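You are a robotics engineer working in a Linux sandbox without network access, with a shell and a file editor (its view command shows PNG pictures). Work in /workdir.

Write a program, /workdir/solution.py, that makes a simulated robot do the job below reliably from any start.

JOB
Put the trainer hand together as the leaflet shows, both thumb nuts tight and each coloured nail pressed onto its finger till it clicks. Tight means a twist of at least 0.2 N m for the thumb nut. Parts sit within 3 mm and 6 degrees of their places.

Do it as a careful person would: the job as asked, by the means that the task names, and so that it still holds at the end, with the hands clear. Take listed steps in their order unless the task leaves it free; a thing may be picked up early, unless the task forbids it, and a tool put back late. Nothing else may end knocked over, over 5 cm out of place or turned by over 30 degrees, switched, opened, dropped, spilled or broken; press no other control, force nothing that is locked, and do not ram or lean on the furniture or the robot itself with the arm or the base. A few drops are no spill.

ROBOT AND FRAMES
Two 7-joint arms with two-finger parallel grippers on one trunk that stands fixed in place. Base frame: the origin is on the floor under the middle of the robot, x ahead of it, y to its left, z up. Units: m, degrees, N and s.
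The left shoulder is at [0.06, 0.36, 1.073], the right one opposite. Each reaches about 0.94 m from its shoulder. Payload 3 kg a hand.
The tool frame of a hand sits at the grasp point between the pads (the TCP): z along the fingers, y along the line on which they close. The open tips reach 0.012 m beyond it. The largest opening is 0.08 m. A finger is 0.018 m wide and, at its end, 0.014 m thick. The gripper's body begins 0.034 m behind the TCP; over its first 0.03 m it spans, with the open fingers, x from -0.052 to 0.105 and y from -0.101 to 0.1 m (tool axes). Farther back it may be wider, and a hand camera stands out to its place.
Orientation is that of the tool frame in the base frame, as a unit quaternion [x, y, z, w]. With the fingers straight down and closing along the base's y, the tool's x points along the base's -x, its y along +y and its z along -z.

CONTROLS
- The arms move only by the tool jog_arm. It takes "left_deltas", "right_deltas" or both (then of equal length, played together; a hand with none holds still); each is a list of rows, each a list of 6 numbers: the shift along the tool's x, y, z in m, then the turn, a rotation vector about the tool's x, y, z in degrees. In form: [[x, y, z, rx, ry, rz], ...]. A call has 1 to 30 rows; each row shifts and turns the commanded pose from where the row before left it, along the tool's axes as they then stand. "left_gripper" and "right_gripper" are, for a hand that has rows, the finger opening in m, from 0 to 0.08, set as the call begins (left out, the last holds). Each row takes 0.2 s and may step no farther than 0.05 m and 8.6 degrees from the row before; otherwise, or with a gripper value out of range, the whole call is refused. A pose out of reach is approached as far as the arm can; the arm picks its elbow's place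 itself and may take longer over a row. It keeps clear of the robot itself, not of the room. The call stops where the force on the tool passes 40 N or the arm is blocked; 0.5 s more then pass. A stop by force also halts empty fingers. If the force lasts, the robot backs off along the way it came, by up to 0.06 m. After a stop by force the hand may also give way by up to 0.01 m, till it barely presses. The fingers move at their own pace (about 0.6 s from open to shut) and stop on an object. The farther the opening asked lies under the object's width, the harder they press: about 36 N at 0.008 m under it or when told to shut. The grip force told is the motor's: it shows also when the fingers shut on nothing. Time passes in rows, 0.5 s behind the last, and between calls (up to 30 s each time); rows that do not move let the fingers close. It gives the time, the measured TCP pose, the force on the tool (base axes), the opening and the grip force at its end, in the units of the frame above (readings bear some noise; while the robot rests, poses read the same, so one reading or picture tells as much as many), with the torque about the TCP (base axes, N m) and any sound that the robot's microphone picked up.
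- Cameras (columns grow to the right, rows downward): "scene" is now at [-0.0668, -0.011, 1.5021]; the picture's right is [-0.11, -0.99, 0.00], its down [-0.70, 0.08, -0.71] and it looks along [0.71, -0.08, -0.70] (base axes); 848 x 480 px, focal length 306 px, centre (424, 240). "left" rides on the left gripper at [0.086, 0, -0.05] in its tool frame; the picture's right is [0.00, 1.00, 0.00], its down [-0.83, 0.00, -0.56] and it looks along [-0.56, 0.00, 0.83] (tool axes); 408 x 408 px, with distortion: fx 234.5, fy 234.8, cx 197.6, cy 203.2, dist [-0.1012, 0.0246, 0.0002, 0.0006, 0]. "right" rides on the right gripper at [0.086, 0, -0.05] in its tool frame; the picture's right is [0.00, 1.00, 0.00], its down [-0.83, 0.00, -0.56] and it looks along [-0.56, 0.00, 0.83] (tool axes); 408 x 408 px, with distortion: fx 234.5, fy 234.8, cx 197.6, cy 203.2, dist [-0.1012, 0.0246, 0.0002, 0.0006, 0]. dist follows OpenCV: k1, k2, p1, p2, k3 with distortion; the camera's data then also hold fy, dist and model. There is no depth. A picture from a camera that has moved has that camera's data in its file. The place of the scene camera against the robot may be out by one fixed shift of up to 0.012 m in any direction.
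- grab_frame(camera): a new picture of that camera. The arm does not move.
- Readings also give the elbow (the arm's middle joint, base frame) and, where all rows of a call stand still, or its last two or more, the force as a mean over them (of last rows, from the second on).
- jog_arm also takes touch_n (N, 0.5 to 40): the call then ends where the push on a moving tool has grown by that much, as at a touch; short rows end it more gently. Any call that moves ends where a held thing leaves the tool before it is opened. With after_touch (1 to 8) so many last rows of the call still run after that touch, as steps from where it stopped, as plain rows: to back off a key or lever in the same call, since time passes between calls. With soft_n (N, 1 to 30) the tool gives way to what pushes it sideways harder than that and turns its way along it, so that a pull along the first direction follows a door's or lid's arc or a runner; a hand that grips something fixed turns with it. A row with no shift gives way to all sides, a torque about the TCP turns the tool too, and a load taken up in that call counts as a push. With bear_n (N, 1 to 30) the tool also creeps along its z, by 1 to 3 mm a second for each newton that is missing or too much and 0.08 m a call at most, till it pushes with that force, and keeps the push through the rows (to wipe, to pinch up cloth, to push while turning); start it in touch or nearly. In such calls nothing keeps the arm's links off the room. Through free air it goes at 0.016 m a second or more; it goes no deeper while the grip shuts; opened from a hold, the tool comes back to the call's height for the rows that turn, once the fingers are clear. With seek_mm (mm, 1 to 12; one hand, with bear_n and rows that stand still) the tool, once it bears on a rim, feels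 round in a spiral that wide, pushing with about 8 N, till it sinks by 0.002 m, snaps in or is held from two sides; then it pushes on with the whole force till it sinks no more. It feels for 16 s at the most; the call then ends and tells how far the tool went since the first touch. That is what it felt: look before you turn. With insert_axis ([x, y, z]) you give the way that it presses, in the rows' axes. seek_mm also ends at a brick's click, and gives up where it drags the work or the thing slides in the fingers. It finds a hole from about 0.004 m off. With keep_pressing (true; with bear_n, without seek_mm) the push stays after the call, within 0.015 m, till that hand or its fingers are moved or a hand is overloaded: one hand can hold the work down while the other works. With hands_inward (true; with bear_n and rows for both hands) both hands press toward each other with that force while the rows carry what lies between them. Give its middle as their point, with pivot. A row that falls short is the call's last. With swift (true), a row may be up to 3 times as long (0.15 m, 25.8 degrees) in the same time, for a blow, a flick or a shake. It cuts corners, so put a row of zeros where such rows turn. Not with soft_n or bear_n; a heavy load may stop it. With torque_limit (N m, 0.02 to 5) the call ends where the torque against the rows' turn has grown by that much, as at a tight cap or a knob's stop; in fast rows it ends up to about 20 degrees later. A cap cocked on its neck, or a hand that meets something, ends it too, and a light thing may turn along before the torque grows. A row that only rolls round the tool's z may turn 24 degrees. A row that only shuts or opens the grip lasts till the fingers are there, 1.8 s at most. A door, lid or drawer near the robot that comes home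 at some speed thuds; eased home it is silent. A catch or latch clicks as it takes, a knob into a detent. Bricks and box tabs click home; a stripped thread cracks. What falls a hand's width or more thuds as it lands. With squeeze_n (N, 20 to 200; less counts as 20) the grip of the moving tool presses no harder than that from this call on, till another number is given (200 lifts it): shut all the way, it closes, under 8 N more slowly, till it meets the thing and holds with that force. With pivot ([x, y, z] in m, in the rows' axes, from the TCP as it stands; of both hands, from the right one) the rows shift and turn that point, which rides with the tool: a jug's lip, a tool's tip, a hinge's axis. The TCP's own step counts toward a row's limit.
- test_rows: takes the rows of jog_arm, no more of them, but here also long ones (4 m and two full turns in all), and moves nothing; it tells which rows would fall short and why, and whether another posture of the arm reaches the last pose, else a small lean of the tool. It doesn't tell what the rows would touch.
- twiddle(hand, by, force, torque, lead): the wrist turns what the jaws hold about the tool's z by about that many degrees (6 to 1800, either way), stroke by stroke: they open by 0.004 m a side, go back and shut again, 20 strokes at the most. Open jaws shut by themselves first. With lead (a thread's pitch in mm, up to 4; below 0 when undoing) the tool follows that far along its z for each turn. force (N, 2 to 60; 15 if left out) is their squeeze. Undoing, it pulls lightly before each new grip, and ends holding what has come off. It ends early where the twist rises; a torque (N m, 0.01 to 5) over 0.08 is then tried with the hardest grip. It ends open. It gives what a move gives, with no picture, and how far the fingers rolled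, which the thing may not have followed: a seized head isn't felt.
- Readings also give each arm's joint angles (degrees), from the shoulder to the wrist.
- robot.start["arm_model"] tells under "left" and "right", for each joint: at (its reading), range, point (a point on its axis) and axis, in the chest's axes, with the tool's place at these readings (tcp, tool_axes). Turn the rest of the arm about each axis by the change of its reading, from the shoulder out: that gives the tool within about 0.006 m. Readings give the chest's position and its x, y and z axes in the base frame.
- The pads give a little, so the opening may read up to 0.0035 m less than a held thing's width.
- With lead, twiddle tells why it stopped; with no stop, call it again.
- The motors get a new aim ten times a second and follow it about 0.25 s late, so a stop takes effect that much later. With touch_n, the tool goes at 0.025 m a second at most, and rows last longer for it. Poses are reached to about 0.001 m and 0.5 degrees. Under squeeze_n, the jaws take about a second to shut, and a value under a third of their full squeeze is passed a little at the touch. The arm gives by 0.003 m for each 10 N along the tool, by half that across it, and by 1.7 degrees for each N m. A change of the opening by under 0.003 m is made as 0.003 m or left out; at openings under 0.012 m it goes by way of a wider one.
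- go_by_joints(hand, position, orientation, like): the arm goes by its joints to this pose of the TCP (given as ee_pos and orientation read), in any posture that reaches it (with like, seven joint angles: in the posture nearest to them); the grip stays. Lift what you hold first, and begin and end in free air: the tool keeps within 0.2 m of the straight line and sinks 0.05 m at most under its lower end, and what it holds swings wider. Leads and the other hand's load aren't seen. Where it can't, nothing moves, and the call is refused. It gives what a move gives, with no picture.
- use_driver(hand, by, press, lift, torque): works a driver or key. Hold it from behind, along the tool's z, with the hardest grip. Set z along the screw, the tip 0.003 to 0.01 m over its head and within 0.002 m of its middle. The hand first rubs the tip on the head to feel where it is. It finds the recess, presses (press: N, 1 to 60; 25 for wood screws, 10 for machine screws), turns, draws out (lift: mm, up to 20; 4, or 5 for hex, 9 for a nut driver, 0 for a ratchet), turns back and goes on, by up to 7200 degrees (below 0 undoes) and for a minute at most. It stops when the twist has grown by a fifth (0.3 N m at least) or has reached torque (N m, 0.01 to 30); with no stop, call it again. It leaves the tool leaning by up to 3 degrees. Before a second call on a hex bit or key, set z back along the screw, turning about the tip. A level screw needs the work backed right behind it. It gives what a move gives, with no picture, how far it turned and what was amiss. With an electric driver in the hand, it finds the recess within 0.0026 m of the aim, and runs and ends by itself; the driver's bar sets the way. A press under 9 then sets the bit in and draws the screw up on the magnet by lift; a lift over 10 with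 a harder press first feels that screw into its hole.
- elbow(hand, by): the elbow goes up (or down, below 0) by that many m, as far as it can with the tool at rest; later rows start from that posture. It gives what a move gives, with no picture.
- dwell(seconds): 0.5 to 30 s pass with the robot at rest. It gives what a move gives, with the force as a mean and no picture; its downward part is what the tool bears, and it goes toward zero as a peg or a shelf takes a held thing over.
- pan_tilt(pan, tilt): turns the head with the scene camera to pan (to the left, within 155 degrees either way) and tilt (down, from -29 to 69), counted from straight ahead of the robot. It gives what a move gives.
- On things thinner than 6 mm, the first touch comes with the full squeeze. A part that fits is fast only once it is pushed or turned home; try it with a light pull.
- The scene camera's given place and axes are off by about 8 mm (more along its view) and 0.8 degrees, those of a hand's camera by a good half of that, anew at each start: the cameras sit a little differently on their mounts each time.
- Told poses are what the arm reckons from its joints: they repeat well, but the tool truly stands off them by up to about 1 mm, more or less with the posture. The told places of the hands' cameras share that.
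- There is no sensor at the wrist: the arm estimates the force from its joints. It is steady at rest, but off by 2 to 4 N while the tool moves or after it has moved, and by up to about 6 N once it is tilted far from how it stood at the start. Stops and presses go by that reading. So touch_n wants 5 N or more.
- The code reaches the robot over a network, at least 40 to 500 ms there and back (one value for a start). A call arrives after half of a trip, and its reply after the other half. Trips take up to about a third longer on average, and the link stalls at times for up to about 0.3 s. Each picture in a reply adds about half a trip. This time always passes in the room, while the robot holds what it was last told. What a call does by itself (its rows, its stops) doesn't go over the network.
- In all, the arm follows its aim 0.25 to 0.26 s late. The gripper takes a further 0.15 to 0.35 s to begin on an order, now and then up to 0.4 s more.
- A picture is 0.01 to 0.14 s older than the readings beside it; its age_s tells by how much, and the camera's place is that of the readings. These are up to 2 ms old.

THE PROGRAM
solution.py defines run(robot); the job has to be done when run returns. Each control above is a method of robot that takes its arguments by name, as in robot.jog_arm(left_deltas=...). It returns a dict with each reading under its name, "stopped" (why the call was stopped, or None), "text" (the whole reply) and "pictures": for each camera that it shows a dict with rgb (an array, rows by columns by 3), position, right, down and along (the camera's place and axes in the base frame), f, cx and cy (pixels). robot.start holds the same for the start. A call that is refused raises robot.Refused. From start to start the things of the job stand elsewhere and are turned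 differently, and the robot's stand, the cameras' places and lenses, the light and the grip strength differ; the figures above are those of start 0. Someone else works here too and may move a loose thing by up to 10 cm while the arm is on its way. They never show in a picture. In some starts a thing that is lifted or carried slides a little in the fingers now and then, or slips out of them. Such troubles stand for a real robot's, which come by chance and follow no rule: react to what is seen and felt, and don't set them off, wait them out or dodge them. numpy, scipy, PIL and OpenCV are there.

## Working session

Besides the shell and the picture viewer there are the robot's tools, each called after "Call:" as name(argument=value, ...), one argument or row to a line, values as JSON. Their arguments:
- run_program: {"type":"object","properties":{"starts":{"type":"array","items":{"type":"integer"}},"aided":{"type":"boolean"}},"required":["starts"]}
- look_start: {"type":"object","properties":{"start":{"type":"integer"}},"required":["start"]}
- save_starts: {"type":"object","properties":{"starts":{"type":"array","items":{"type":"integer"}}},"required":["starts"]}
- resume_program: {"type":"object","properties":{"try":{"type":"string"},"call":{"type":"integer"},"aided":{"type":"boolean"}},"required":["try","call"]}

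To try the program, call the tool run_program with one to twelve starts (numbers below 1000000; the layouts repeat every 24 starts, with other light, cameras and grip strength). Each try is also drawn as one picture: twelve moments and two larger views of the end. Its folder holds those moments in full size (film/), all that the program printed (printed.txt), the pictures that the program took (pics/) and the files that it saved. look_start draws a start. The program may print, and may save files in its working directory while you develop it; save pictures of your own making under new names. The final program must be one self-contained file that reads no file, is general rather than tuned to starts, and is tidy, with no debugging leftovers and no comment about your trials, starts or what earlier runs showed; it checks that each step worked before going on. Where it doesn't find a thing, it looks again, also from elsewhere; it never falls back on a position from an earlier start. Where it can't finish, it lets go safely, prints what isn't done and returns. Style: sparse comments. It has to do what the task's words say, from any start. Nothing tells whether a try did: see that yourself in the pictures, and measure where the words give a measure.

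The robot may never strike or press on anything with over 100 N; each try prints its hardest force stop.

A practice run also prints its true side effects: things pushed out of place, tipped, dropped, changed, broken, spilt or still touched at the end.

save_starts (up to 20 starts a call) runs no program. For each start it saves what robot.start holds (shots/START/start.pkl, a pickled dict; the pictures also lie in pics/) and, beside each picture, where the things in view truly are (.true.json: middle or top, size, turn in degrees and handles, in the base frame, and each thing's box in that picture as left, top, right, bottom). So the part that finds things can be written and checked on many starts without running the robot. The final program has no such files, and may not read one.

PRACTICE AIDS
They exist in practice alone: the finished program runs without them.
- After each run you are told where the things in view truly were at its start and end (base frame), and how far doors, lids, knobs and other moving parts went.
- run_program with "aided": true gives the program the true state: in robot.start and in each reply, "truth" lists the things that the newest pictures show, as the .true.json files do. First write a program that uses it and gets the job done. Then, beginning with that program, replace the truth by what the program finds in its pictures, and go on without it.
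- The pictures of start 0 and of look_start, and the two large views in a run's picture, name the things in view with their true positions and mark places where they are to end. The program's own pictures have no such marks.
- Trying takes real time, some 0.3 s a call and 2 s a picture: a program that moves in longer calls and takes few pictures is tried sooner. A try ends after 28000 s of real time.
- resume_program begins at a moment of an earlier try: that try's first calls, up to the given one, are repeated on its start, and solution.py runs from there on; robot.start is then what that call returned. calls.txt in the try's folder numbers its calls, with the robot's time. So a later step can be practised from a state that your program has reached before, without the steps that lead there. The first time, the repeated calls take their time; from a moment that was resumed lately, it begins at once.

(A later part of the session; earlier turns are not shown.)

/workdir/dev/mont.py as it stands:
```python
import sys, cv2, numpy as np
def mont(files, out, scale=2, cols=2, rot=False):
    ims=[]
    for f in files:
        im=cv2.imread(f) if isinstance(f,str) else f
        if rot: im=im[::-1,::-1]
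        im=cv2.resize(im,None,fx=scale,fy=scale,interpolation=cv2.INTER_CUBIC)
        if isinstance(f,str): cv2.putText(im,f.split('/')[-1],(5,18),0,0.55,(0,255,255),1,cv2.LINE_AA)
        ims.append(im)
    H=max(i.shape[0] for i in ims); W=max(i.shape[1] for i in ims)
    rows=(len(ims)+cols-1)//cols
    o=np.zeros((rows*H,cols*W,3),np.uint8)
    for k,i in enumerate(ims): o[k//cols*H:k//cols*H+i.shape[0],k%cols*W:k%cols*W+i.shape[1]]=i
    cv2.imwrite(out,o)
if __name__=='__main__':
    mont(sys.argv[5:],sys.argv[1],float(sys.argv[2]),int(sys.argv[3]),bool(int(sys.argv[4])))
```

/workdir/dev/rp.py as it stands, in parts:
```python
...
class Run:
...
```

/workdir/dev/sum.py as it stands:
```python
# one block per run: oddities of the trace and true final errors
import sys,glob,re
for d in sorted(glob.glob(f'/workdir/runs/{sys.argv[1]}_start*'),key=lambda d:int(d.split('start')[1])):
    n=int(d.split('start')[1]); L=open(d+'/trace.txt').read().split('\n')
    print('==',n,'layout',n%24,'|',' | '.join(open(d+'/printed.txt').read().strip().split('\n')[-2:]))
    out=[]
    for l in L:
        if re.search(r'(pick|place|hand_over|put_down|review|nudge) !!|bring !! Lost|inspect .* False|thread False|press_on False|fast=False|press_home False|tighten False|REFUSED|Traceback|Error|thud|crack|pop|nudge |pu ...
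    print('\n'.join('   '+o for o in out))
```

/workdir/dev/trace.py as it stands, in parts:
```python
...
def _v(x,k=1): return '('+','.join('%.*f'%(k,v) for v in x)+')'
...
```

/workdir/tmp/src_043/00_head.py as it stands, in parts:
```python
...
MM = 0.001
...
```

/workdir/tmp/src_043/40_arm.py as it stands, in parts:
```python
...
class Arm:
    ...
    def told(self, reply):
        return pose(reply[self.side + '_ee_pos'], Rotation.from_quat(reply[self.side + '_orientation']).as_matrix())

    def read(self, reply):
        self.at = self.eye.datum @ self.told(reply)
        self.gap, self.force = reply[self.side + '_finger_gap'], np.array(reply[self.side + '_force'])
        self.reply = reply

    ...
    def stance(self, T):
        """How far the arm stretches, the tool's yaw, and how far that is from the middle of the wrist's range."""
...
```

Call:
run_program(
  starts=[96,97,98,99,100,101,102,103,104,105,106,107],
  aided=true,
)

```text
start 96: the program ran to its end; ended at 1577 s after 743 calls; force stops 0; side effects: none; picture: runs/049_start96/film.png
truly, at the start (base frame, m): trainer hand base middle [0.79, -0.049, 0.777], turned -101.0 degrees; hand cushion middle [0.88, 0.118, 0.76], turned -90.0 degrees; trainer palm middle [0.878, 0.207, 0.766], turned -90.0 degrees; trainer hand back middle [0.878, 0.308, 0.76], turned -90.0 degrees; wrist cuff middle [0.715, 0.314, 0.755], turned 169.0 degrees; trainer thumb middle [0.788, -0.378, 0.762], turned -89.0 degrees; trainer medium finger middle [0.831, -0.223, 0.76], turned -110.0 degrees; trainer long finger middle [0.788, -0.278, 0.763], turned -89.0 degrees; trainer medium finger middle [0.789, -0.428, 0.763], turned -89.0 degrees; trainer short finger middle [0.787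, -0.328, 0.762], turned -89.0 degrees; thumb nut middle [0.724, 0.145, 0.755], turned -45.0 degrees; thumb nut middle [0.789, 0.288, 0.755], turned 94.0 degrees; purple trainer nail middle [0.679, -0.33, 0.763], turned -89.0 degrees; red trainer nail middle [0.68, -0.43, 0.763], turned -89.0 degrees; teal trainer nail middle [0.678, -0.23, 0.763], turned -89.0 degrees; yellow trainer nail middle [0.678, -0.28, 0.763], turned -89.0 degrees
truly, at the end (base frame, m): trainer hand base middle [0.742, -0.031, 0.777], turned -100.0 degrees; hand cushion middle [0.79, -0.051, 0.759], turned -99.0 degrees; trainer palm middle [0.79, -0.046, 0.775], turned -99.0 degrees; trainer hand back middle [0.79, -0.046, 0.791], turned -99.0 degrees; wrist cuff middle [0.827, -0.057, 0.791], turned 81.0 degrees; trainer thumb middle [0.772, 0.025, 0.781], turned -160.0 degrees; trainer medium finger middle [0.714, 0.009, 0.781], turned -123.0 degrees; trainer long finger middle [0.699, -0.019, 0.781], turned -107.0 degrees; trainer medium finger middle [0.701, -0.052, 0.781], turned -93.0 degrees; trainer short finger middle [0.706, -0.081, 0.781], turned -78.0 degrees; thumb nut middle [0.772, -0.048, 0.803], turned -55.0 degrees; thumb nut middle [0.827, -0.057, 0.808], turned 92.0 degrees; purple trainer nail middle [0.762, 0.053, 0.788], turned -159.0 degrees; red trainer nail middle [0.683, 0.028, 0.788], turned -120.0 degrees; teal trainer nail middle [0.658, -0.006, 0.788], turned -108.0 degrees; yellow trainer nail middle [0.665, -0.05, 0.788], turned -95.0 degrees
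The trainer hand is together.
sim 1577 s, cpu 121 s, calls 743

start 97: the program ran to its end; ended at 1380 s after 677 calls; force stops 0; side effects: none; picture: runs/049_start97/film.png
truly, at the start (base frame, m): trainer hand base middle [0.738, 0.03, 0.777], turned -70.0 degrees; hand cushion middle [0.83, 0.218, 0.76], turned -90.0 degrees; trainer palm middle [0.828, 0.307, 0.766], turned -90.0 degrees; trainer hand back middle [0.828, 0.408, 0.76], turned -90.0 degrees; wrist cuff middle [0.716, 0.373, 0.758], turned 81.0 degrees; trainer thumb middle [0.814, -0.32, 0.762], turned -86.0 degrees; trainer medium finger middle [0.877, -0.295, 0.756], turned 11.0 degrees; trainer long finger middle [0.809, -0.22, 0.763], turned -86.0 degrees; trainer medium finger middle [0.818, -0.37, 0.763], turned -86.0 degrees; trainer short finger middle [0.811, -0.27, 0.762], turned -86.0 degrees; thumb nut middle [0.713, 0.294, 0.755], turned 84.0 degrees; thumb nut middle [0.675, 0.465, 0.749], turned 34.0 degrees; purple trainer nail middle [0.703, -0.277, 0.763], turned -86.0 degrees; red trainer nail middle [0.709, -0.377, 0.763], turned -86.0 degrees; teal trainer nail middle [0.697, -0.177, 0.763], turned -86.0 degrees; yellow trainer nail middle [0.7, -0.227, 0.763], turned -86.0 degrees
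truly, at the end (base frame, m): trainer hand base middle [0.698, 0.035, 0.777], turned -71.0 degrees; hand cushion middle [0.749, 0.041, 0.759], turned -71.0 degrees; trainer palm middle [0.748, 0.045, 0.775], turned -71.0 degrees; trainer hand back middle [0.746, 0.046, 0.791], turned -71.0 degrees; wrist cuff middle [0.785, 0.053, 0.791], turned -70.0 degrees; trainer thumb middle [0.699, 0.099, 0.781], turned -132.0 degrees; trainer medium finger middle [0.673, -0.002, 0.781], turned -65.0 degrees; trainer long finger middle [0.657, 0.024, 0.781], turned -77.0 degrees; trainer medium finger middle [0.656, 0.056, 0.781], turned -92.0 degrees; trainer short finger middle [0.692, -0.026, 0.781], turned -50.0 degrees; thumb nut middle [0.732, 0.035, 0.803], turned -7.0 degrees; thumb nut middle [0.785, 0.053, 0.808], turned 18.0 degrees; purple trainer nail middle [0.677, 0.119, 0.788], turned -132.0 degrees; red trainer nail middle [0.619, 0.057, 0.788], turned -91.0 degrees; teal trainer nail middle [0.615, 0.015, 0.788], turned -80.0 degrees; yellow trainer nail middle [0.64, -0.018, 0.788], turned -64.0 degrees
truly, parts that move: pink mailer right front ear turns from 90 (shut) to 0 (open) degrees: -0 at the start, -0 to -0 on the way, -0 at the end; pink mailer front wall turns from 90 (shut) to 0 (open) degrees: 0 at the start, 0 to 0 on the way, 0 at the end; pink mailer left front ear turns from 90 (shut) to 0 (open) degrees: -0 at the start, -0 to -0 on the way, -0 at the end; nail bar stool seat turns from 0 (shut) to 360 (open) degrees: 0 at the start, 0 to 0 on the way, 0 at the end
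the front nut has moved
The trainer hand is together.
sim 1380 s, cpu 120 s, calls 677

start 98: the program ran to its end; ended at 1246 s after 683 calls; force stops 0; side effects: none; picture: runs/049_start98/film.png
truly, at the start (base frame, m): trainer hand base middle [0.768, -0.022, 0.777], turned -92.0 degrees; hand cushion middle [0.827, 0.192, 0.76], turned -93.0 degrees; trainer palm middle [0.83, 0.281, 0.766], turned -93.0 degrees; trainer hand back middle [0.835, 0.382, 0.76], turned -93.0 degrees; wrist cuff middle [0.659, 0.373, 0.755], turned 127.0 degrees; trainer thumb middle [0.81, -0.36, 0.762], turned -90.0 degrees; trainer medium finger middle [0.777, -0.152, 0.749], turned 178.0 degrees; trainer long finger middle [0.811, -0.26, 0.763], turned -90.0 degrees; trainer medium finger middle [0.638, -0.36, 0.748], turned -5.0 degrees; trainer short finger middle [0.809, -0.31, 0.762], turned -90.0 degrees; thumb nut middle [0.717, 0.267, 0.755], turned 34.0 degrees; thumb nut middle [0.713, 0.205, 0.755], turned 0.0 degrees; purple trainer nail middle [0.701, -0.31, 0.763], turned -90.0 degrees; red trainer nail middle [0.701, -0.41, 0.763], turned -90.0 degrees; teal trainer nail middle [0.701, -0.21, 0.763], turned -90.0 degrees; yellow trainer nail middle [0.701, -0.26, 0.763], turned -90.0 degrees
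truly, at the end (base frame, m): trainer hand base middle [0.669, 0.027, 0.777], turned -91.0 degrees; hand cushion middle [0.72, 0.014, 0.759], turned -92.0 degrees; trainer palm middle [0.719, 0.019, 0.775], turned -90.0 degrees; trainer hand back middle [0.717, 0.02, 0.791], turned -92.0 degrees; wrist cuff middle [0.756, 0.013, 0.791], turned 89.0 degrees; trainer thumb middle [0.692, 0.086, 0.781], turned -152.0 degrees; trainer medium finger middle [0.632, 0.001, 0.781], turned -85.0 degrees; trainer long finger middle [0.626, 0.032, 0.781], turned -99.0 degrees; trainer medium finger middle [0.636, 0.061, 0.781], turned -113.0 degrees; trainer short finger middle [0.642, -0.028, 0.781], turned -70.0 degrees; thumb nut middle [0.757, 0.013, 0.808], turned -23.0 degrees; thumb nut middle [0.701, 0.014, 0.803], turned -12.0 degrees; purple trainer nail middle [0.678, 0.112, 0.788], turned -154.0 degrees; red trainer nail middle [0.602, 0.075, 0.788], turned -111.0 degrees; teal trainer nail middle [0.583, 0.039, 0.788], turned -100.0 degrees; yellow trainer nail middle [0.596, -0.003, 0.788], turned -82.0 degrees
The trainer hand is together.
sim 1246 s, cpu 99 s, calls 683

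start 99: the program ran to its end; ended at 1326 s after 685 calls; force stops 0; side effects: none; picture: runs/049_start99/film.png
truly, at the start (base frame, m): trainer hand base middle [0.785, -0.063, 0.777], turned -89.0 degrees; hand cushion middle [0.808, 0.113, 0.76], turned -85.0 degrees; trainer palm middle [0.799, 0.202, 0.766], turned -85.0 degrees; trainer hand back middle [0.79, 0.303, 0.76], turned -85.0 degrees; wrist cuff middle [0.669, 0.307, 0.758], turned 61.0 degrees; trainer thumb middle [0.81, -0.41, 0.762], turned -90.0 degrees; trainer medium finger middle [0.803, -0.249, 0.763], turned -119.0 degrees; trainer long finger middle [0.811, -0.31, 0.763], turned -90.0 degrees; trainer medium finger middle [0.643, -0.395, 0.749], turned -85.0 degrees; trainer short finger middle [0.809, -0.36, 0.762], turned -90.0 degrees; thumb nut middle [0.652, 0.209, 0.755], turned -172.0 degrees; thumb nut middle [0.675, 0.159, 0.755], turned -49.0 degrees; purple trainer nail middle [0.701, -0.36, 0.763], turned -90.0 degrees; red trainer nail middle [0.701, -0.46, 0.763], turned -90.0 degrees; teal trainer nail middle [0.701, -0.26, 0.763], turned -90.0 degrees; yellow trainer nail middle [0.701, -0.31, 0.763], turned -90.0 degrees
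truly, at the end (base frame, m): trainer hand base middle [0.676, -0.051, 0.777], turned -89.0 degrees; hand cushion middle [0.726, -0.062, 0.759], turned -89.0 degrees; trainer palm middle [0.725, -0.056, 0.775], turned -88.0 degrees; trainer hand back middle [0.725, -0.056, 0.791], turned -89.0 degrees; wrist cuff middle [0.763, -0.061, 0.791], turned 90.0 degrees; trainer thumb middle [0.696, 0.01, 0.781], turned -151.0 degrees; trainer medium finger middle [0.64, -0.017, 0.781], turned -111.0 degrees; trainer long finger middle [0.632, -0.048, 0.781], turned -96.0 degrees; trainer medium finger middle [0.639, -0.08, 0.781], turned -82.0 degrees; trainer short finger middle [0.65, -0.107, 0.781], turned -67.0 degrees; thumb nut middle [0.764, -0.061, 0.808], turned 163.0 degrees; thumb nut middle [0.708, -0.062, 0.803], turned -77.0 degrees; purple trainer nail middle [0.681, 0.035, 0.788], turned -151.0 degrees; red trainer nail middle [0.606, -0.005, 0.788], turned -108.0 degrees; teal trainer nail middle [0.589, -0.043, 0.788], turned -95.0 degrees; yellow trainer nail middle [0.603, -0.085, 0.788], turned -84.0 degrees
The trainer hand is together.
sim 1326 s, cpu 101 s, calls 685

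start 100: the program ran to its end; ended at 1297 s after 708 calls; force stops 0; side effects: hand nail3 on the floor; picture: runs/049_start100/film.png
truly, at the start (base frame, m): trainer hand base middle [0.766, -0.093, 0.777], turned -91.0 degrees; hand cushion middle [0.812, 0.105, 0.76], turned -95.0 degrees; trainer palm middle [0.819, 0.194, 0.766], turned -95.0 degrees; trainer hand back middle [0.828, 0.295, 0.76], turned -95.0 degrees; wrist cuff middle [0.674, 0.359, 0.755], turned 75.0 degrees; trainer thumb middle [0.815, -0.414, 0.762], turned -91.0 degrees; trainer medium finger middle [0.815, -0.266, 0.763], turned 69.0 degrees; trainer long finger middle [0.818, -0.314, 0.763], turned -91.0 degrees; trainer medium finger middle [0.814, -0.464, 0.763], turned -91.0 degrees; trainer short finger middle [0.816, -0.364, 0.762], turned -91.0 degrees; thumb nut middle [0.686, 0.244, 0.755], turned -8.0 degrees; thumb nut middle [0.72, 0.159, 0.755], turned -9.0 degrees; purple trainer nail middle [0.708, -0.362, 0.763], turned -91.0 degrees; red trainer nail middle [0.706, -0.462, 0.763], turned -91.0 degrees; teal trainer nail middle [0.71, -0.262, 0.763], turned -91.0 degrees; yellow trainer nail middle [0.709, -0.312, 0.763], turned -91.0 degrees
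truly, at the end (base frame, m): trainer hand base middle [0.669, -0.046, 0.777], turned -91.0 degrees; hand cushion middle [0.719, -0.059, 0.759], turned -91.0 degrees; trainer palm middle [0.719, -0.053, 0.775], turned -90.0 degrees; trainer hand back middle [0.717, -0.054, 0.791], turned -90.0 degrees; wrist cuff middle [0.756, -0.059, 0.791], turned 89.0 degrees; trainer thumb middle [0.691, 0.014, 0.781], turned -152.0 degrees; trainer medium finger middle [0.632, -0.074, 0.781], turned -83.0 degrees; trainer long finger middle [0.626, -0.042, 0.781], turned -98.0 degrees; trainer medium finger middle [0.635, -0.012, 0.781], turned -113.0 degrees; trainer short finger middle [0.642, -0.102, 0.781], turned -69.0 degrees; thumb nut middle [0.701, -0.059, 0.803], turned -34.0 degrees; thumb nut middle [0.757, -0.059, 0.808], turned -17.0 degrees; purple trainer nail middle [0.677, 0.04, 0.788], turned -152.0 degrees; red trainer nail middle [0.602, 0.002, 0.788], turned -113.0 degrees; teal trainer nail middle [0.583, -0.036, 0.788], turned -96.0 degrees; yellow trainer nail middle [0.804, -0.469, 0.003], turned 167.0 degrees
the part slipped out of the grip
the part slipped out of the grip
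the part slipped out of the grip
the left arm did not get there: it fell short
Stopped: the left arm did not get there: it fell short
the left arm did not get there: it fell short
Not done: yellow nail
sim 1297 s, cpu 99 s, calls 708

start 101: the program ran to its end; ended at 1440 s after 671 calls; force stops 0; side effects: none; picture: runs/049_start101/film.png
truly, at the start (base frame, m): trainer hand base middle [0.734, -0.016, 0.777], turned -71.0 degrees; hand cushion middle [0.839, 0.196, 0.76], turned -86.0 degrees; trainer palm middle [0.831, 0.285, 0.766], turned -86.0 degrees; trainer hand back middle [0.823, 0.386, 0.76], turned -86.0 degrees; wrist cuff middle [0.681, 0.379, 0.758], turned 91.0 degrees; trainer thumb middle [0.798, -0.417, 0.761], turned -26.0 degrees; trainer medium finger middle [0.903, -0.334, 0.756], turned -154.0 degrees; trainer long finger middle [0.822, -0.266, 0.763], turned -89.0 degrees; trainer medium finger middle [0.644, -0.366, 0.748], turned 177.0 degrees; trainer short finger middle [0.82, -0.341, 0.763], turned 88.0 degrees; thumb nut middle [0.677, 0.259, 0.755], turned -152.0 degrees; thumb nut middle [0.73, 0.285, 0.755], turned 157.0 degrees; purple trainer nail middle [0.713, -0.317, 0.763], turned -89.0 degrees; red trainer nail middle [0.714, -0.417, 0.763], turned -89.0 degrees; teal trainer nail middle [0.712, -0.217, 0.763], turned -89.0 degrees; yellow trainer nail middle [0.712, -0.267, 0.763], turned -89.0 degrees
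truly, at the end (base frame, m): trainer hand base middle [0.696, 0.019, 0.777], turned -72.0 degrees; hand cushion middle [0.748, 0.023, 0.759], turned -72.0 degrees; trainer palm middle [0.746, 0.027, 0.775], turned -72.0 degrees; trainer hand back middle [0.746, 0.027, 0.791], turned -72.0 degrees; wrist cuff middle [0.785, 0.034, 0.791], turned -72.0 degrees; trainer thumb middle [0.699, 0.083, 0.781], turned -134.0 degrees; trainer medium finger middle [0.671, -0.018, 0.781], turned -66.0 degrees; trainer long finger middle [0.654, 0.01, 0.781], turned -80.0 degrees; trainer medium finger middle [0.654, 0.042, 0.781], turned -95.0 degrees; trainer short finger middle [0.688, -0.041, 0.781], turned -53.0 degrees; thumb nut middle [0.731, 0.017, 0.803], turned -164.0 degrees; thumb nut middle [0.784, 0.034, 0.808], turned 112.0 degrees; purple trainer nail middle [0.678, 0.103, 0.788], turned -136.0 degrees; red trainer nail middle [0.618, 0.045, 0.788], turned -94.0 degrees; teal trainer nail middle [0.611, 0.002, 0.788], turned -78.0 degrees; yellow trainer nail middle [0.638, -0.033, 0.788], turned -65.0 degrees
truly, parts that move: pink mailer right front ear turns from 90 (shut) to 0 (open) degrees: -0 at the start, -0 to -0 on the way, -0 at the end; pink mailer front wall turns from 90 (shut) to 0 (open) degrees: 0 at the start, 0 to 0 on the way, 0 at the end; pink mailer left front ear turns from 90 (shut) to 0 (open) degrees: -0 at the start, -0 to -0 on the way, -0 at the end; nail bar stool seat turns from 0 (shut) to 360 (open) degrees: 0 at the start, 0 to 0 on the way, 0 at the end
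The trainer hand is together.
sim 1440 s, cpu 105 s, calls 671

start 102: the program ran to its end; ended at 1333 s after 655 calls; force stops 0; side effects: none; picture: runs/049_start102/film.png
truly, at the start (base frame, m): trainer hand base middle [0.768, -0.025, 0.777], turned -82.0 degrees; hand cushion middle [0.837, 0.165, 0.76], turned -87.0 degrees; trainer palm middle [0.83, 0.254, 0.766], turned -87.0 degrees; trainer hand back middle [0.825, 0.355, 0.76], turned -87.0 degrees; wrist cuff middle [0.653, 0.334, 0.755], turned -2.0 degrees; trainer thumb middle [0.639, -0.411, 0.748], turned 144.0 degrees; trainer medium finger middle [0.81, -0.21, 0.763], turned -90.0 degrees; trainer long finger middle [0.797, -0.256, 0.763], turned 104.0 degrees; trainer medium finger middle [0.796, -0.416, 0.763], turned -81.0 degrees; trainer short finger middle [0.758, -0.33, 0.756], turned 166.0 degrees; thumb nut middle [0.66, 0.248, 0.749], turned -176.0 degrees; thumb nut middle [0.708, 0.288, 0.755], turned 151.0 degrees; purple trainer nail middle [0.701, -0.31, 0.763], turned -90.0 degrees; red trainer nail middle [0.701, -0.41, 0.763], turned -90.0 degrees; teal trainer nail middle [0.701, -0.21, 0.763], turned -90.0 degrees; yellow trainer nail middle [0.701, -0.26, 0.763], turned -90.0 degrees
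truly, at the end (base frame, m): trainer hand base middle [0.683, -0.043, 0.777], turned -82.0 degrees; hand cushion middle [0.735, -0.048, 0.759], turned -82.0 degrees; trainer palm middle [0.733, -0.042, 0.775], turned -82.0 degrees; trainer hand back middle [0.733, -0.043, 0.791], turned -82.0 degrees; wrist cuff middle [0.773, -0.043, 0.791], turned -82.0 degrees; trainer thumb middle [0.695, 0.02, 0.781], turned -143.0 degrees; trainer medium finger middle [0.645, -0.014, 0.781], turned -103.0 degrees; trainer long finger middle [0.639, -0.045, 0.781], turned -89.0 degrees; trainer medium finger middle [0.651, -0.075, 0.781], turned -74.0 degrees; trainer short finger middle [0.665, -0.101, 0.781], turned -61.0 degrees; thumb nut middle [0.717, -0.05, 0.803], turned 136.0 degrees; thumb nut middle [0.772, -0.042, 0.808], turned 123.0 degrees; red trainer nail middle [0.609, -0.006, 0.788], turned -103.0 degrees; teal trainer nail middle [0.596, -0.046, 0.788], turned -91.0 degrees; yellow trainer nail middle [0.616, -0.085, 0.788], turned -73.0 degrees; blue trainer nail middle [0.64, -0.115, 0.788], turned -58.0 degrees
truly, parts that move: pink mailer right front ear turns from 90 (shut) to 0 (open) degrees: -0 at the start, -0 to -0 on the way, -0 at the end; pink mailer front wall turns from 90 (shut) to 0 (open) degrees: 0 at the start, 0 to 0 on the way, 0 at the end; pink mailer left front ear turns from 90 (shut) to 0 (open) degrees: -0 at the start, -0 to -0 on the way, -0 at the end; nail bar stool seat turns from 0 (shut) to 360 (open) degrees: 0 at the start, 0 to 0 on the way, 0 at the end
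The trainer hand is together.
sim 1333 s, cpu 94 s, calls 655

start 103: the program ran to its end; ended at 1282 s after 726 calls; force stops 0; side effects: none; picture: runs/049_start103/film.png
truly, at the start (base frame, m): trainer hand base middle [0.742, -0.022, 0.777], turned -99.0 degrees; hand cushion middle [0.82, 0.152, 0.76], turned -90.0 degrees; trainer palm middle [0.819, 0.242, 0.766], turned -90.0 degrees; trainer hand back middle [0.819, 0.343, 0.76], turned -90.0 degrees; wrist cuff middle [0.609, 0.288, 0.75], turned -86.0 degrees; trainer thumb middle [0.743, -0.363, 0.762], turned -92.0 degrees; trainer medium finger middle [0.775, -0.168, 0.748], turned -88.0 degrees; trainer long finger middle [0.747, -0.263, 0.763], turned -92.0 degrees; trainer medium finger middle [0.742, -0.413, 0.763], turned -92.0 degrees; trainer short finger middle [0.744, -0.313, 0.762], turned -92.0 degrees; thumb nut middle [0.708, 0.174, 0.755], turned -66.0 degrees; thumb nut middle [0.659, 0.374, 0.755], turned -87.0 degrees; purple trainer nail middle [0.636, -0.31, 0.763], turned -92.0 degrees; red trainer nail middle [0.634, -0.41, 0.763], turned -92.0 degrees; teal trainer nail middle [0.639, -0.21, 0.763], turned -92.0 degrees; yellow trainer nail middle [0.638, -0.26, 0.763], turned -92.0 degrees
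truly, at the end (base frame, m): trainer hand base middle [0.687, -0.015, 0.777], turned -99.0 degrees; hand cushion middle [0.735, -0.035, 0.759], turned -100.0 degrees; trainer palm middle [0.735, -0.03, 0.775], turned -99.0 degrees; trainer hand back middle [0.734, -0.03, 0.791], turned -98.0 degrees; wrist cuff middle [0.772, -0.04, 0.791], turned 81.0 degrees; trainer thumb middle [0.717, 0.041, 0.781], turned -161.0 degrees; trainer medium finger middle [0.646, -0.037, 0.781], turned -93.0 degrees; trainer long finger middle [0.645, -0.003, 0.781], turned -108.0 degrees; trainer medium finger middle [0.659, 0.025, 0.781], turned -122.0 degrees; trainer short finger middle [0.651, -0.066, 0.781], turned -78.0 degrees; thumb nut middle [0.716, -0.032, 0.803], turned -112.0 degrees; thumb nut middle [0.772, -0.041, 0.808], turned -135.0 degrees; red trainer nail middle [0.628, 0.044, 0.788], turned -122.0 degrees; teal trainer nail middle [0.604, 0.01, 0.788], turned -110.0 degrees; yellow trainer nail middle [0.61, -0.035, 0.788], turned -92.0 degrees; blue trainer nail middle [0.624, -0.072, 0.788], turned -77.0 degrees
truly, parts that move: pink mailer front wall turns from 90 (shut) to 0 (open) degrees: 0 at the start, 0 to 0 on the way, 0 at the end; pink mailer right front ear turns from 90 (shut) to 0 (open) degrees: -0 at the start, -0 to -0 on the way, -0 at the end; pink mailer left front ear turns from 90 (shut) to 0 (open) degrees: -0 at the start, -0 to -0 on the way, -0 at the end
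the part slipped out of the grip
The trainer hand is together.
sim 1282 s, cpu 110 s, calls 726

start 104: the program ran to its end; ended at 1270 s after 677 calls; force stops 0; side effects: none; picture: runs/049_start104/film.png
truly, at the start (base frame, m): trainer hand base middle [0.756, -0.026, 0.777], turned -80.0 degrees; hand cushion middle [0.842, 0.147, 0.76], turned -89.0 degrees; trainer palm middle [0.839, 0.236, 0.766], turned -89.0 degrees; trainer hand back middle [0.837, 0.337, 0.76], turned -89.0 degrees; wrist cuff middle [0.652, 0.295, 0.75], turned -100.0 degrees; trainer thumb middle [0.821, -0.405, 0.763], turned -141.0 degrees; trainer medium finger middle [0.91, -0.393, 0.752], turned 163.0 degrees; trainer long finger middle [0.796, -0.274, 0.763], turned 85.0 degrees; trainer medium finger middle [0.651, -0.33, 0.748], turned 7.0 degrees; trainer short finger middle [0.811, -0.319, 0.762], turned 89.0 degrees; thumb nut middle [0.748, 0.305, 0.755], turned -135.0 degrees; thumb nut middle [0.654, 0.198, 0.747], turned -149.0 degrees; purple trainer nail middle [0.701, -0.31, 0.763], turned -90.0 degrees; red trainer nail middle [0.701, -0.41, 0.763], turned -90.0 degrees; teal trainer nail middle [0.701, -0.21, 0.763], turned -90.0 degrees; yellow trainer nail middle [0.701, -0.26, 0.763], turned -90.0 degrees
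truly, at the end (base frame, m): trainer hand base middle [0.686, -0.041, 0.777], turned -80.0 degrees; hand cushion middle [0.738, -0.044, 0.759], turned -80.0 degrees; trainer palm middle [0.736, -0.04, 0.775], turned -80.0 degrees; trainer hand back middle [0.736, -0.039, 0.791], turned -79.0 degrees; wrist cuff middle [0.775, -0.037, 0.791], turned -80.0 degrees; trainer thumb middle [0.696, 0.021, 0.781], turned -141.0 degrees; trainer medium finger middle [0.655, -0.075, 0.781], turned -73.0 degrees; trainer long finger middle [0.643, -0.045, 0.781], turned -87.0 degrees; trainer medium finger middle [0.646, -0.014, 0.781], turned -102.0 degrees; trainer short finger middle [0.669, -0.101, 0.781], turned -58.0 degrees; thumb nut middle [0.72, -0.047, 0.803], turned -175.0 degrees; thumb nut middle [0.775, -0.038, 0.808], turned 171.0 degrees; purple trainer nail middle [0.678, 0.044, 0.788], turned -140.0 degrees; red trainer nail middle [0.611, -0.007, 0.788], turned -100.0 degrees; teal trainer nail middle [0.6, -0.047, 0.788], turned -86.0 degrees; yellow trainer nail middle [0.62, -0.086, 0.788], turned -72.0 degrees
truly, parts that move: pink mailer front wall turns from 90 (shut) to 0 (open) degrees: 0 at the start, 0 to 0 on the way, 0 at the end; pink mailer right front ear turns from 90 (shut) to 0 (open) degrees: -0 at the start, -0 to -0 on the way, -0 at the end; pink mailer left front ear turns from 90 (shut) to 0 (open) degrees: -0 at the start, -0 to -0 on the way, -0 at the end; nail bar stool seat turns from 0 (shut) to 360 (open) degrees: 0 at the start, 0 to 0 on the way, 0 at the end
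The trainer hand is together.
sim 1270 s, cpu 114 s, calls 677

start 105: the program ran to its end; ended at 1190 s after 627 calls; force stops 0; side effects: none; picture: runs/049_start105/film.png
truly, at the start (base frame, m): trainer hand base middle [0.752, 0.114, 0.777], turned -88.0 degrees; hand cushion middle [0.83, 0.268, 0.76], turned -90.0 degrees; trainer palm middle [0.828, 0.357, 0.766], turned -90.0 degrees; trainer hand back middle [0.828, 0.458, 0.76], turned -90.0 degrees; wrist cuff middle [0.665, 0.518, 0.75], turned 52.0 degrees; trainer thumb middle [0.813, -0.281, 0.762], turned -91.0 degrees; trainer medium finger middle [0.772, -0.358, 0.755], turned 39.0 degrees; trainer long finger middle [0.83, -0.194, 0.763], turned 91.0 degrees; trainer medium finger middle [0.64, -0.238, 0.748], turned 152.0 degrees; trainer short finger middle [0.8, -0.24, 0.763], turned 88.0 degrees; thumb nut middle [0.66, 0.442, 0.751], turned -75.0 degrees; thumb nut middle [0.653, 0.292, 0.747], turned 175.0 degrees; purple trainer nail middle [0.706, -0.229, 0.763], turned -91.0 degrees; red trainer nail middle [0.704, -0.329, 0.763], turned -91.0 degrees; teal trainer nail middle [0.707, -0.129, 0.763], turned -91.0 degrees; yellow trainer nail middle [0.707, -0.179, 0.763], turned -91.0 degrees
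truly, at the end (base frame, m): trainer hand base middle [0.676, 0.042, 0.777], turned -88.0 degrees; hand cushion middle [0.727, 0.032, 0.759], turned -88.0 degrees; trainer palm middle [0.726, 0.037, 0.775], turned -87.0 degrees; trainer hand back middle [0.726, 0.038, 0.791], turned -88.0 degrees; wrist cuff middle [0.765, 0.034, 0.791], turned 92.0 degrees; trainer thumb middle [0.696, 0.103, 0.781], turned -150.0 degrees; trainer medium finger middle [0.641, 0.076, 0.781], turned -111.0 degrees; trainer long finger middle [0.633, 0.045, 0.781], turned -96.0 degrees; trainer medium finger middle [0.641, 0.013, 0.781], turned -81.0 degrees; trainer short finger middle [0.652, -0.014, 0.781], turned -68.0 degrees; thumb nut middle [0.764, 0.033, 0.808], turned 150.0 degrees; thumb nut middle [0.708, 0.031, 0.803], turned 92.0 degrees; purple trainer nail middle [0.681, 0.129, 0.788], turned -152.0 degrees; red trainer nail middle [0.607, 0.089, 0.788], turned -110.0 degrees; teal trainer nail middle [0.59, 0.05, 0.788], turned -96.0 degrees; yellow trainer nail middle [0.605, 0.007, 0.788], turned -80.0 degrees
The trainer hand is together.
sim 1190 s, cpu 92 s, calls 627

start 106: the program ran to its end; ended at 1312 s after 711 calls; force stops 0; side effects: none; picture: runs/049_start106/film.png
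truly, at the start (base frame, m): trainer hand base middle [0.779, -0.02, 0.777], turned -89.0 degrees; hand cushion middle [0.824, 0.188, 0.76], turned -90.0 degrees; trainer palm middle [0.822, 0.277, 0.766], turned -90.0 degrees; trainer hand back middle [0.821, 0.378, 0.76], turned -90.0 degrees; wrist cuff middle [0.721, 0.419, 0.755], turned -134.0 degrees; trainer thumb middle [0.813, -0.358, 0.762], turned -88.0 degrees; trainer medium finger middle [0.9, -0.456, 0.748], turned -97.0 degrees; trainer long finger middle [0.789, -0.238, 0.762], turned -150.0 degrees; trainer medium finger middle [0.815, -0.408, 0.763], turned -88.0 degrees; trainer short finger middle [0.641, -0.364, 0.752], turned 121.0 degrees; thumb nut middle [0.913, 0.217, 0.747], turned 7.0 degrees; thumb nut middle [0.731, 0.239, 0.755], turned 5.0 degrees; purple trainer nail middle [0.703, -0.311, 0.763], turned -88.0 degrees; red trainer nail middle [0.706, -0.411, 0.763], turned -88.0 degrees; teal trainer nail middle [0.7, -0.211, 0.763], turned -88.0 degrees; yellow trainer nail middle [0.702, -0.261, 0.763], turned -88.0 degrees
truly, at the end (base frame, m): trainer hand base middle [0.672, 0.03, 0.777], turned -88.0 degrees; hand cushion middle [0.725, 0.02, 0.759], turned -88.0 degrees; trainer palm middle [0.722, 0.025, 0.775], turned -88.0 degrees; trainer hand back middle [0.722, 0.025, 0.791], turned -88.0 degrees; wrist cuff middle [0.761, 0.022, 0.791], turned -87.0 degrees; trainer thumb middle [0.691, 0.091, 0.781], turned -146.0 degrees; trainer medium finger middle [0.637, 0.001, 0.781], turned -80.0 degrees; trainer long finger middle [0.628, 0.033, 0.781], turned -95.0 degrees; trainer medium finger middle [0.637, 0.063, 0.781], turned -110.0 degrees; trainer short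 finger middle [0.648, -0.027, 0.781], turned -65.0 degrees; thumb nut middle [0.761, 0.022, 0.808], turned 28.0 degrees; thumb nut middle [0.705, 0.019, 0.803], turned -15.0 degrees; purple trainer nail middle [0.674, 0.115, 0.788], turned -146.0 degrees; red trainer nail middle [0.603, 0.075, 0.788], turned -110.0 degrees; teal trainer nail middle [0.585, 0.037, 0.788], turned -97.0 degrees; yellow trainer nail middle [0.601, -0.005, 0.788], turned -79.0 degrees
the part slipped out of the grip
the part slipped out of the grip
The trainer hand is together.
sim 1312 s, cpu 99 s, calls 711

start 107: the program ran to its end; ended at 1249 s after 671 calls; force stops 0; side effects: none; picture: runs/049_start107/film.png
truly, at the start (base frame, m): trainer hand base middle [0.762, 0.028, 0.777], turned -111.0 degrees; hand cushion middle [0.828, 0.223, 0.76], turned -87.0 degrees; trainer palm middle [0.821, 0.312, 0.766], turned -87.0 degrees; trainer hand back middle [0.815, 0.413, 0.76], turned -87.0 degrees; wrist cuff middle [0.655, 0.388, 0.755], turned -57.0 degrees; trainer thumb middle [0.81, -0.323, 0.759], turned -71.0 degrees; trainer medium finger middle [0.764, -0.163, 0.763], turned 102.0 degrees; trainer long finger middle [0.765, -0.219, 0.763], turned -94.0 degrees; trainer medium finger middle [0.753, -0.368, 0.763], turned -94.0 degrees; trainer short finger middle [0.76, -0.269, 0.762], turned -94.0 degrees; thumb nut middle [0.727, 0.424, 0.755], turned -67.0 degrees; thumb nut middle [0.656, 0.253, 0.751], turned -74.0 degrees; purple trainer nail middle [0.652, -0.26, 0.763], turned -94.0 degrees; red trainer nail middle [0.645, -0.36, 0.763], turned -94.0 degrees; teal trainer nail middle [0.66, -0.161, 0.763], turned -94.0 degrees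; yellow trainer nail middle [0.656, -0.211, 0.763], turned -94.0 degrees
truly, at the end (base frame, m): trainer hand base middle [0.698, 0.009, 0.777], turned -111.0 degrees; hand cushion middle [0.741, -0.02, 0.759], turned -112.0 degrees; trainer palm middle [0.741, -0.015, 0.775], turned -112.0 degrees; trainer hand back middle [0.742, -0.016, 0.791], turned -111.0 degrees; wrist cuff middle [0.775, -0.034, 0.791], turned -111.0 degrees; trainer thumb middle [0.739, 0.057, 0.781], turned -171.0 degrees; trainer medium finger middle [0.654, -0.003, 0.781], turned -104.0 degrees; trainer long finger middle [0.659, 0.03, 0.781], turned -119.0 degrees; trainer medium finger middle [0.679, 0.054, 0.781], turned -132.0 degrees; trainer short finger middle [0.653, -0.032, 0.781], turned -90.0 degrees; thumb nut middle [0.723, -0.014, 0.803], turned -114.0 degrees; thumb nut middle [0.776, -0.034, 0.808], turned 19.0 degrees; purple trainer nail middle [0.735, 0.086, 0.788], turned -171.0 degrees; red trainer nail middle [0.652, 0.078, 0.788], turned -133.0 degrees; teal trainer nail middle [0.621, 0.051, 0.788], turned -120.0 degrees; yellow trainer nail middle [0.618, 0.005, 0.788], turned -101.0 degrees
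The trainer hand is together.
sim 1249 s, cpu 102 s, calls 671
```

```bash
cd /workdir && python3 dev/sum.py 049 80; python3 dev/fin.py 049
```

```text
== 96 layout 0 | The trainer hand is together. | sim 1577 s, cpu 121 s, calls 743
   63 145 nudge cushion l shift(-50,0,0) lean28 c8.5
   138 305 put_down at(650,150,747)
   157 350 put_down at(770,125,755)
   206 431 thread False off(0.3,0.3,5.3) F(0,-0,2) | hover base 0.82 n308 miss(0.4,
   216 445 thread False off(-0.2,-0.2,5.4) F(1,-0,2) | hover base 0.82 n271 miss(2.
== 97 layout 1 | The trainer hand is together. | sim 1380 s, cpu 120 s, calls 677
   233 363 put_down at(590,-125,747)
   335 486 pick !! Trouble the front nut has moved
   340 490 inspect front nut False score0.00 n220 area-599 true (756,339,755)t0 (67
   344 494 inspect front nut False score0.00 n220 area-598 true (756,339,755)t0 (67
== 98 layout 2 | The trainer hand is together. | sim 1246 s, cpu 99 s, calls 683
   227 345 put_down at(710,-125,751)
   231 347 nudge ring finger r shift(-0,-17,-0) lean0 c0.3
   252 375 put_down at(710,-125,750)
   257 378 nudge ring finger r shift(0,-17,0) lean0 c0.4
== 99 layout 3 | The trainer hand is together. | sim 1326 s, cpu 101 s, calls 685
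   232 376 put_down at(630,-225,750)
   236 381 nudge ring finger r shift(17,0,-0) lean0 c0.4
   317 487 inspect cuff False score0.00 n397 area-1893 true (715,264,758)t0
   321 492 inspect cuff False score0.00 n392 area-1891 true (715,264,758)t0
== 100 layout 4 | Not done: yellow nail | sim 1297 s, cpu 99 s, calls 708
   300 405 place !! Trouble the part slipped out of the grip
   323 445 hand_over cuff r G(0,0,24) lean-1/0 open-28 room0.0 c3.5
   328 460 put_down at(810,-175,750)
   495 997 place !! Trouble the part slipped out of the grip
   520 1035 hand_over blue nail l G(-8,0,9) lean-1/0 open-15 room0.0 c7.0
   526 1051 put_down at(590,-175,743)
   667 1222 place !! Trouble the part slipped out of the grip
   693 1263 hand_over yellow nail l G(-8,0,9) lean-1/0 open-15 room0.0 c7.0
   696 1275 put_down !! Trouble the left arm did not get there: it fell short
   698 1278 put_down !! Trouble the left arm did not get there: it fell short
   700 1282 put_down !! Trouble the left arm did not get there: it fell short
   702 1285 put_down !! Trouble the left arm did not get there: it fell short
   706 1295 ~ jog_arm {} None HEARD thud F (2,0,-2) z115.0 gap23.1 []
   707 1296 ~ jog_arm {} None HEARD thud F (2,1,-1) z195.2 gap23.1 []
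== 101 layout 5 | The trainer hand is together. | sim 1440 s, cpu 105 s, calls 671
   232 419 nudge ring finger r shift(-22,-11,0) lean24 c6.8
   391 852 inspect rear nut False score0.36 n93 area146 true (730,17,803)t0 (784,34
== 102 layout 6 | The trainer hand is together. | sim 1333 s, cpu 94 s, calls 655

== 103 layout 7 | The trainer hand is together. | sim 1282 s, cpu 110 s, calls 726
   306 424 hand_over cuff r G(0,0,24) lean-1/0 open-28 room0.0 c3.5
   311 438 put_down at(810,-225,758)
   601 1125 place !! Trouble the part slipped out of the grip
   610 1132 nudge yellow nail r shift(-23,11,0) lean0 c0.0
   635 1178 hand_over yellow nail l G(2,0,7) lean-1/0 open-15 room0.0 c0.3
   640 1194 put_down at(610,150,743)
== 104 layout 8 | The trainer hand is together. | sim 1270 s, cpu 114 s, calls 677
   212 332 nudge ring finger r shift(-0,-105,0) lean28 c8.6
   222 355 inspect ring finger False score0.12 n387 area-554 true (907,-437,750)t63
   226 360 inspect ring finger False score0.00 n379 area-1449 true (907,-437,750)t6
   234 369 nudge ring finger r shift(-18,-47,0) lean24 c7.2
   242 386 nudge ring finger r shift(-4,-11,0) lean24 c6.2
   250 401 nudge ring finger r shift(-73,-33,0) lean24 c5.7
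== 105 layout 9 | The trainer hand is together. | sim 1190 s, cpu 92 s, calls 627

== 106 layout 10 | The trainer hand is together. | sim 1312 s, cpu 99 s, calls 711
   336 497 place !! Trouble the part slipped out of the grip
   593 1158 place !! Trouble the part slipped out of the grip
   618 1194 hand_over yellow nail l G(-8,0,9) lean-1/0 open-15 room0.0 c7.0
   624 1212 put_down at(650,-100,743)
== 107 layout 11 | The trainer hand is together. | sim 1249 s, cpu 102 s, calls 671
   120 200 put_down at(610,175,747)
049_start96 15 worst yellow nail 2.5 | bad: [] []
049_start97 16 worst teal nail 4.0 | bad: [('little finger', 3.2, -0.2, 0.0, 0.0, 3.2), ('middle finger', 3.1, -0.2, 1.0, 0.0, 3.1), ('index finger', 3.3, -0.2, 0.0, 0.0, 3.3), ('ring finger', 2.9, -0.2, -1.0, 0.0, 2.8), ('blue nail', 3.1, 0.4, 1.0, 0.0, 3.1), ('teal nail', 4.0, 0.4, -2.0, 0.0, 4.0), ('red nail', 3.1, 0.4, 1.0, 0.0, 3.1), ('yellow nail', 3.1, 0.4, 0.0, 0.0, 3.1)] []
049_start98 15 worst teal nail 2.9 | bad: [('little finger', 2.7, -0.2, 0.0, 0.0, 2.7), ('index finger', 2.6, -0.2, -1.0, 0.0, 2.6), ('teal nail', 2.9, 0.4, -2.0, 0.0, 2.8), ('red nail', 2.8, 0.4, 1.0, 0.0, 2.8), ('yellow nail', 2.8, 0.4, 2.0, 0.0, 2.8)] []
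049_start99 16 worst blue nail 2.6 | bad: [] []
049_start100 14 worst teal nail 2.8 | bad: [('little finger', 2.7, -0.2, 1.0, 0.0, 2.5), ('teal nail', 2.8, 0.4, 2.0, 0.0, 2.8), ('red nail', 2.8, 0.4, -1.0, 0.0, 2.7)] []
049_start101 16 worst red nail 4.8 | bad: [('thumb', 2.9, -0.2, -1.0, 0.0, 2.4), ('little finger', 2.9, -0.2, -2.0, 0.0, 2.9), ('middle finger', 2.6, -0.2, -1.0, 0.0, 2.5), ('index finger', 3.5, -0.2, -2.0, 0.0, 2.9), ('ring finger', 3.2, -0.2, -1.0, 0.0, 3.2), ('purple nail', 3.6, 0.4, -3.0, 0.0, 3.4), ('blue nail', 3.6, 0.4, -4.0, 0.0, 3.4), ('teal nail', 2.9, 0.4, 1.0, 0.0, 2.9), ('red nail', 4.8, 0.4, -1.0, 0.0, 4.7), ('yellow nail', 3.8, 0.4, 0.0, 0.0, 3.8)] []
049_start102 16 worst blue nail 3.2 | bad: [('little finger', 3.0, -0.2, 0.0, 0.0, 3.0), ('blue nail', 3.2, 0.4, 3.0, 0.0, 3.2), ('yellow nail', 2.8, 0.4, 2.0, 0.0, 2.8)] []
049_start103 16 worst teal nail 3.9 | bad: [('teal nail', 3.9, 0.4, -4.0, 0.0, 3.6), ('red nail', 3.7, 0.4, -2.0, 0.0, 3.5)] []
049_start104 16 worst teal nail 3.1 | bad: [('teal nail', 3.1, 0.4, 1.0, 0.0, 3.1), ('red nail', 2.7, 0.4, 1.0, 0.0, 2.7)] []
049_start105 15 worst red nail 4.0 | bad: [('little finger', 2.9, -0.2, -1.0, 0.0, 3.0), ('index finger', 2.7, -0.2, -2.0, 0.0, 1.9), ('purple nail', 2.9, 0.4, -3.0, 0.0, 2.6), ('teal nail', 3.6, 0.4, -1.0, 0.0, 3.6), ('red nail', 4.0, 0.4, -1.0, 0.0, 3.9), ('yellow nail', 2.8, 0.4, 1.0, 0.0, 2.8)] []
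049_start106 15 worst red nail 3.2 | bad: [('cushion', 3.0, 0.2, 0.0, 0.0, 3.0), ('little finger', 2.7, -0.2, 2.0, 0.0, 2.5), ('red nail', 3.2, 0.4, -1.0, 0.0, 3.2), ('yellow nail', 2.8, 0.4, 2.0, 0.0, 2.8)] []
049_start107 15 worst teal nail 3.0 | bad: [('index finger', 2.7, -0.2, 0.0, 0.0, 2.7), ('teal nail', 3.0, 0.4, -2.0, 0.0, 2.9), ('red nail', 3.0, 0.4, -1.0, 0.0, 3.0)] []
```

```bash
cd /workdir; tail -32 runs/049_start100/trace.txt | sed -E 's/ +/ /g' | cut -c1-140 | head -22; cat > dev/t40.py <<'EOF'
exec(open('/workdir/dev/rp.py').read())
R=Run(sys.argv[1]); h=sys.argv[4]
for i in range(int(sys.argv[2]),int(sys.argv[3])):
    n,k,r=R.rec[i-1]
    if h+'_deltas' not in k: continue
    a=R.job.arms[h=='right']; T=a.told(r)
    print(i,len(k[h+'_deltas']),'t%.0f'%r['time_s'],_v(T[:3,3]/MM,0),'z',_v(T[:3,2],2),'x',_v(T[:3,0],2),'tw%.0f'%a.stance(T)[2],_v(r[h+'_joint angles'],0),_v(np.array(r[h+'_elbow'])/MM,0),r['stopped'])
print(R.start['arm_model'][h]['range'])
EOF
python3 dev/t40.py 049_start100 684 708 left; python3 dev/t40.py 049_start100 512 530 left
```

```text
 664 1218 grasp gap14.9 F(0,1,0)
 665 1219 place lift6.3 lean0 play6 c1.7
 667 1222 ~ jog_arm {} row 6 (right hand): the held thing left the tool F (0,1,-1) z104.1 gap0.0 []
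 667 1222 take_aim !! Trouble the part slipped out of the grip
 667 1222 place !! Trouble the part slipped out of the grip
 667 1222 bring !! Trouble the part slipped out of the grip
 667 1222 recover 
 676 1230 inspect yellow nail True score0.93 n143 area314 err(-0.3,-0.1,-0.1) yaw179.9 tilt 178/179 at(747,-182,743) gap0.27
 676 1230 pick yellow nail r G(13,0,-9) lean2/180 open12 room1.4 c9.1
 680 1236 grasp look score0.93 n156 corr(0.2,-0.3,0.0)
 683 1240 grasp gap13.9 F(0,1,-0)
 684 1241 hand_over 
 688 1251 look_in_hand score0.31/0.34/0.34 n44 moved(0.0,0.0,0.0)(0.0,0.0,0.0) err(0.9,-0.6,-0.5) yaw160.1 tilt 90/91
 693 1263 hand_over yellow nail l G(-8,0,9) lean-1/0 open-15 room0.0 c7.0
 693 1263 put_down yellow nail l G(-8,0,9) lean-1/0 open-15 room0.0 c7.0
 696 1275 put_down !! Trouble the left arm did not get there: it fell short
 696 1275 bring !! Trouble the left arm did not get there: it fell short
 696 1275 recover 
 697 1276 put_down yellow nail l G(-8,0,9) lean-1/0 open-15 room0.0 c7.0
 698 1278 put_down !! Trouble the left arm did not get there: it fell short
 698 1278 recover 
 699 1279 put_down yellow nail l G(-8,0,9) lean-1/0 open-15 room0.0 c7.0
689 19 t1256 (675,90,949) z (-0.00,-1.00,-0.01) x (-1.00,0.00,-0.00) tw51 (131,-76,-108,107,35,41,-34) (324,544,1125) None
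690 8 t1260 (675,10,949) z (0.00,-1.00,-0.01) x (-1.00,0.00,-0.00) tw58 (141,-78,-107,103,37,34,-35) (353,499,1113) None
691 1 t1261 (675,10,950) z (-0.00,-1.00,-0.00) x (-1.00,-0.00,0.01) tw58 (141,-78,-107,103,38,34,-34) (353,498,1113) None
695 30 t1274 (614,-133,925) z (-0.00,-0.42,-0.91) x (-0.43,0.82,-0.38) tw16 (164,-88,-91,88,-80,65,5) (386,369,1082) None
696 2 t1275 (614,-133,924) z (-0.00,-0.42,-0.91) x (-0.42,0.82,-0.38) tw16 (164,-90,-90,88,-81,66,5) (386,370,1075) None
697 3 t1276 (614,-133,944) z (-0.00,-0.42,-0.91) x (-0.42,0.82,-0.38) tw16 (164,-86,-91,88,-78,66,5) (386,369,1094) None
698 10 t1278 (614,-133,944) z (-0.00,-0.42,-0.91) x (-0.42,0.82,-0.38) tw16 (164,-86,-91,88,-78,66,5) (386,369,1094) None
699 3 t1279 (613,-133,963) z (-0.00,-0.42,-0.91) x (-0.42,0.82,-0.38) tw16 (164,-84,-90,88,-75,66,5) (385,369,1108) None
700 10 t1282 (614,-133,963) z (-0.00,-0.42,-0.91) x (-0.42,0.82,-0.38) tw16 (164,-84,-90,88,-75,66,5) (385,369,1108) None
701 3 t1283 (614,-132,983) z (-0.00,-0.42,-0.91) x (-0.42,0.82,-0.38) tw16 (164,-80,-91,88,-72,66,5) (382,368,1125) None
702 10 t1285 (614,-132,983) z (-0.00,-0.42,-0.91) x (-0.42,0.82,-0.38) tw16 (164,-80,-91,88,-72,66,5) (382,368,1125) None
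703 30 t1292 (614,-131,835) z (0.00,-0.42,-0.91) x (-0.43,0.82,-0.38) tw17 (164,-99,-92,87,-90,64,5) (382,369,1019) None
704 19 t1293 (614,-130,830) z (0.00,-0.42,-0.91) x (-0.43,0.82,-0.38) tw17 (164,-99,-93,87,-91,63,5) (382,368,1017) None
705 1 t1294 (614,-130,830) z (0.00,-0.42,-0.91) x (-0.43,0.82,-0.38) tw17 (164,-99,-93,87,-91,63,5) (382,368,1017) None
706 2 t1295 (618,-128,855) z (0.00,-0.42,-0.91) x (-0.43,0.82,-0.38) tw16 (164,-93,-95,88,-85,61,4) (385,370,1047) None
707 4 t1296 (619,-128,935) z (0.00,-0.42,-0.91) x (-0.43,0.82,-0.38) tw16 (163,-83,-94,88,-74,62,4) (385,371,1106) None
[[-164.0, 164.0], [-99.0, 99.0], [-164.0, 164.0], [6.0, 174.0], [-164.0, 164.0], [-33.0, 179.0], [-209.0, 119.0]]
516 19 t1028 (675,92,949) z (0.00,-1.00,-0.00) x (-1.00,-0.00,0.00) tw51 (4,38,3,103,94,85,-52) (320,338,1269) None
517 9 t1031 (675,12,950) z (0.00,-1.00,-0.00) x (-1.00,-0.00,0.00) tw58 (10,40,5,100,99,79,-51) (322,306,1260) None
518 1 t1032 (675,12,950) z (0.00,-1.00,0.00) x (-1.00,-0.00,0.00) tw58 (10,40,5,100,99,79,-51) (322,307,1260) None
522 30 t1046 (589,-187,828) z (0.00,-0.00,-1.00) x (0.00,1.00,-0.00) tw1 (57,58,-17,67,17,57,-52) (248,113,1175) None
523 2 t1047 (589,-188,770) z (-0.00,-0.00,-1.00) x (0.00,1.00,-0.00) tw1 (56,64,-16,65,17,54,-52) (257,108,1141) None
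524 5 t1049 (589,-187,754) z (0.00,0.00,-1.00) x (0.00,1.00,0.00) tw1 (56,66,-15,64,17,53,-52) (259,108,1130) None
525 1 t1050 (589,-187,754) z (0.00,0.00,-1.00) x (0.00,1.00,0.00) tw1 (56,66,-15,64,17,53,-52) (259,108,1130) None
526 2 t1051 (589,-188,778) z (0.00,0.00,-1.00) x (0.00,1.00,0.00) tw1 (56,63,-15,65,17,54,-51) (256,109,1147) None
527 1 t1052 (589,-187,822) z (0.00,0.00,-1.00) x (0.00,1.00,0.00) tw1 (56,58,-16,67,16,57,-51) (251,115,1173) None
528 15 t1056 (502,449,981) z (0.00,0.01,-1.00) x (-1.00,0.00,0.00) tw34 (44,-16,-55,143,-18,47,2) (77,437,1390) None
[[-164.0, 164.0], [-99.0, 99.0], [-164.0, 164.0], [6.0, 174.0], [-164.0, 164.0], [-33.0, 179.0], [-209.0, 119.0]]
```

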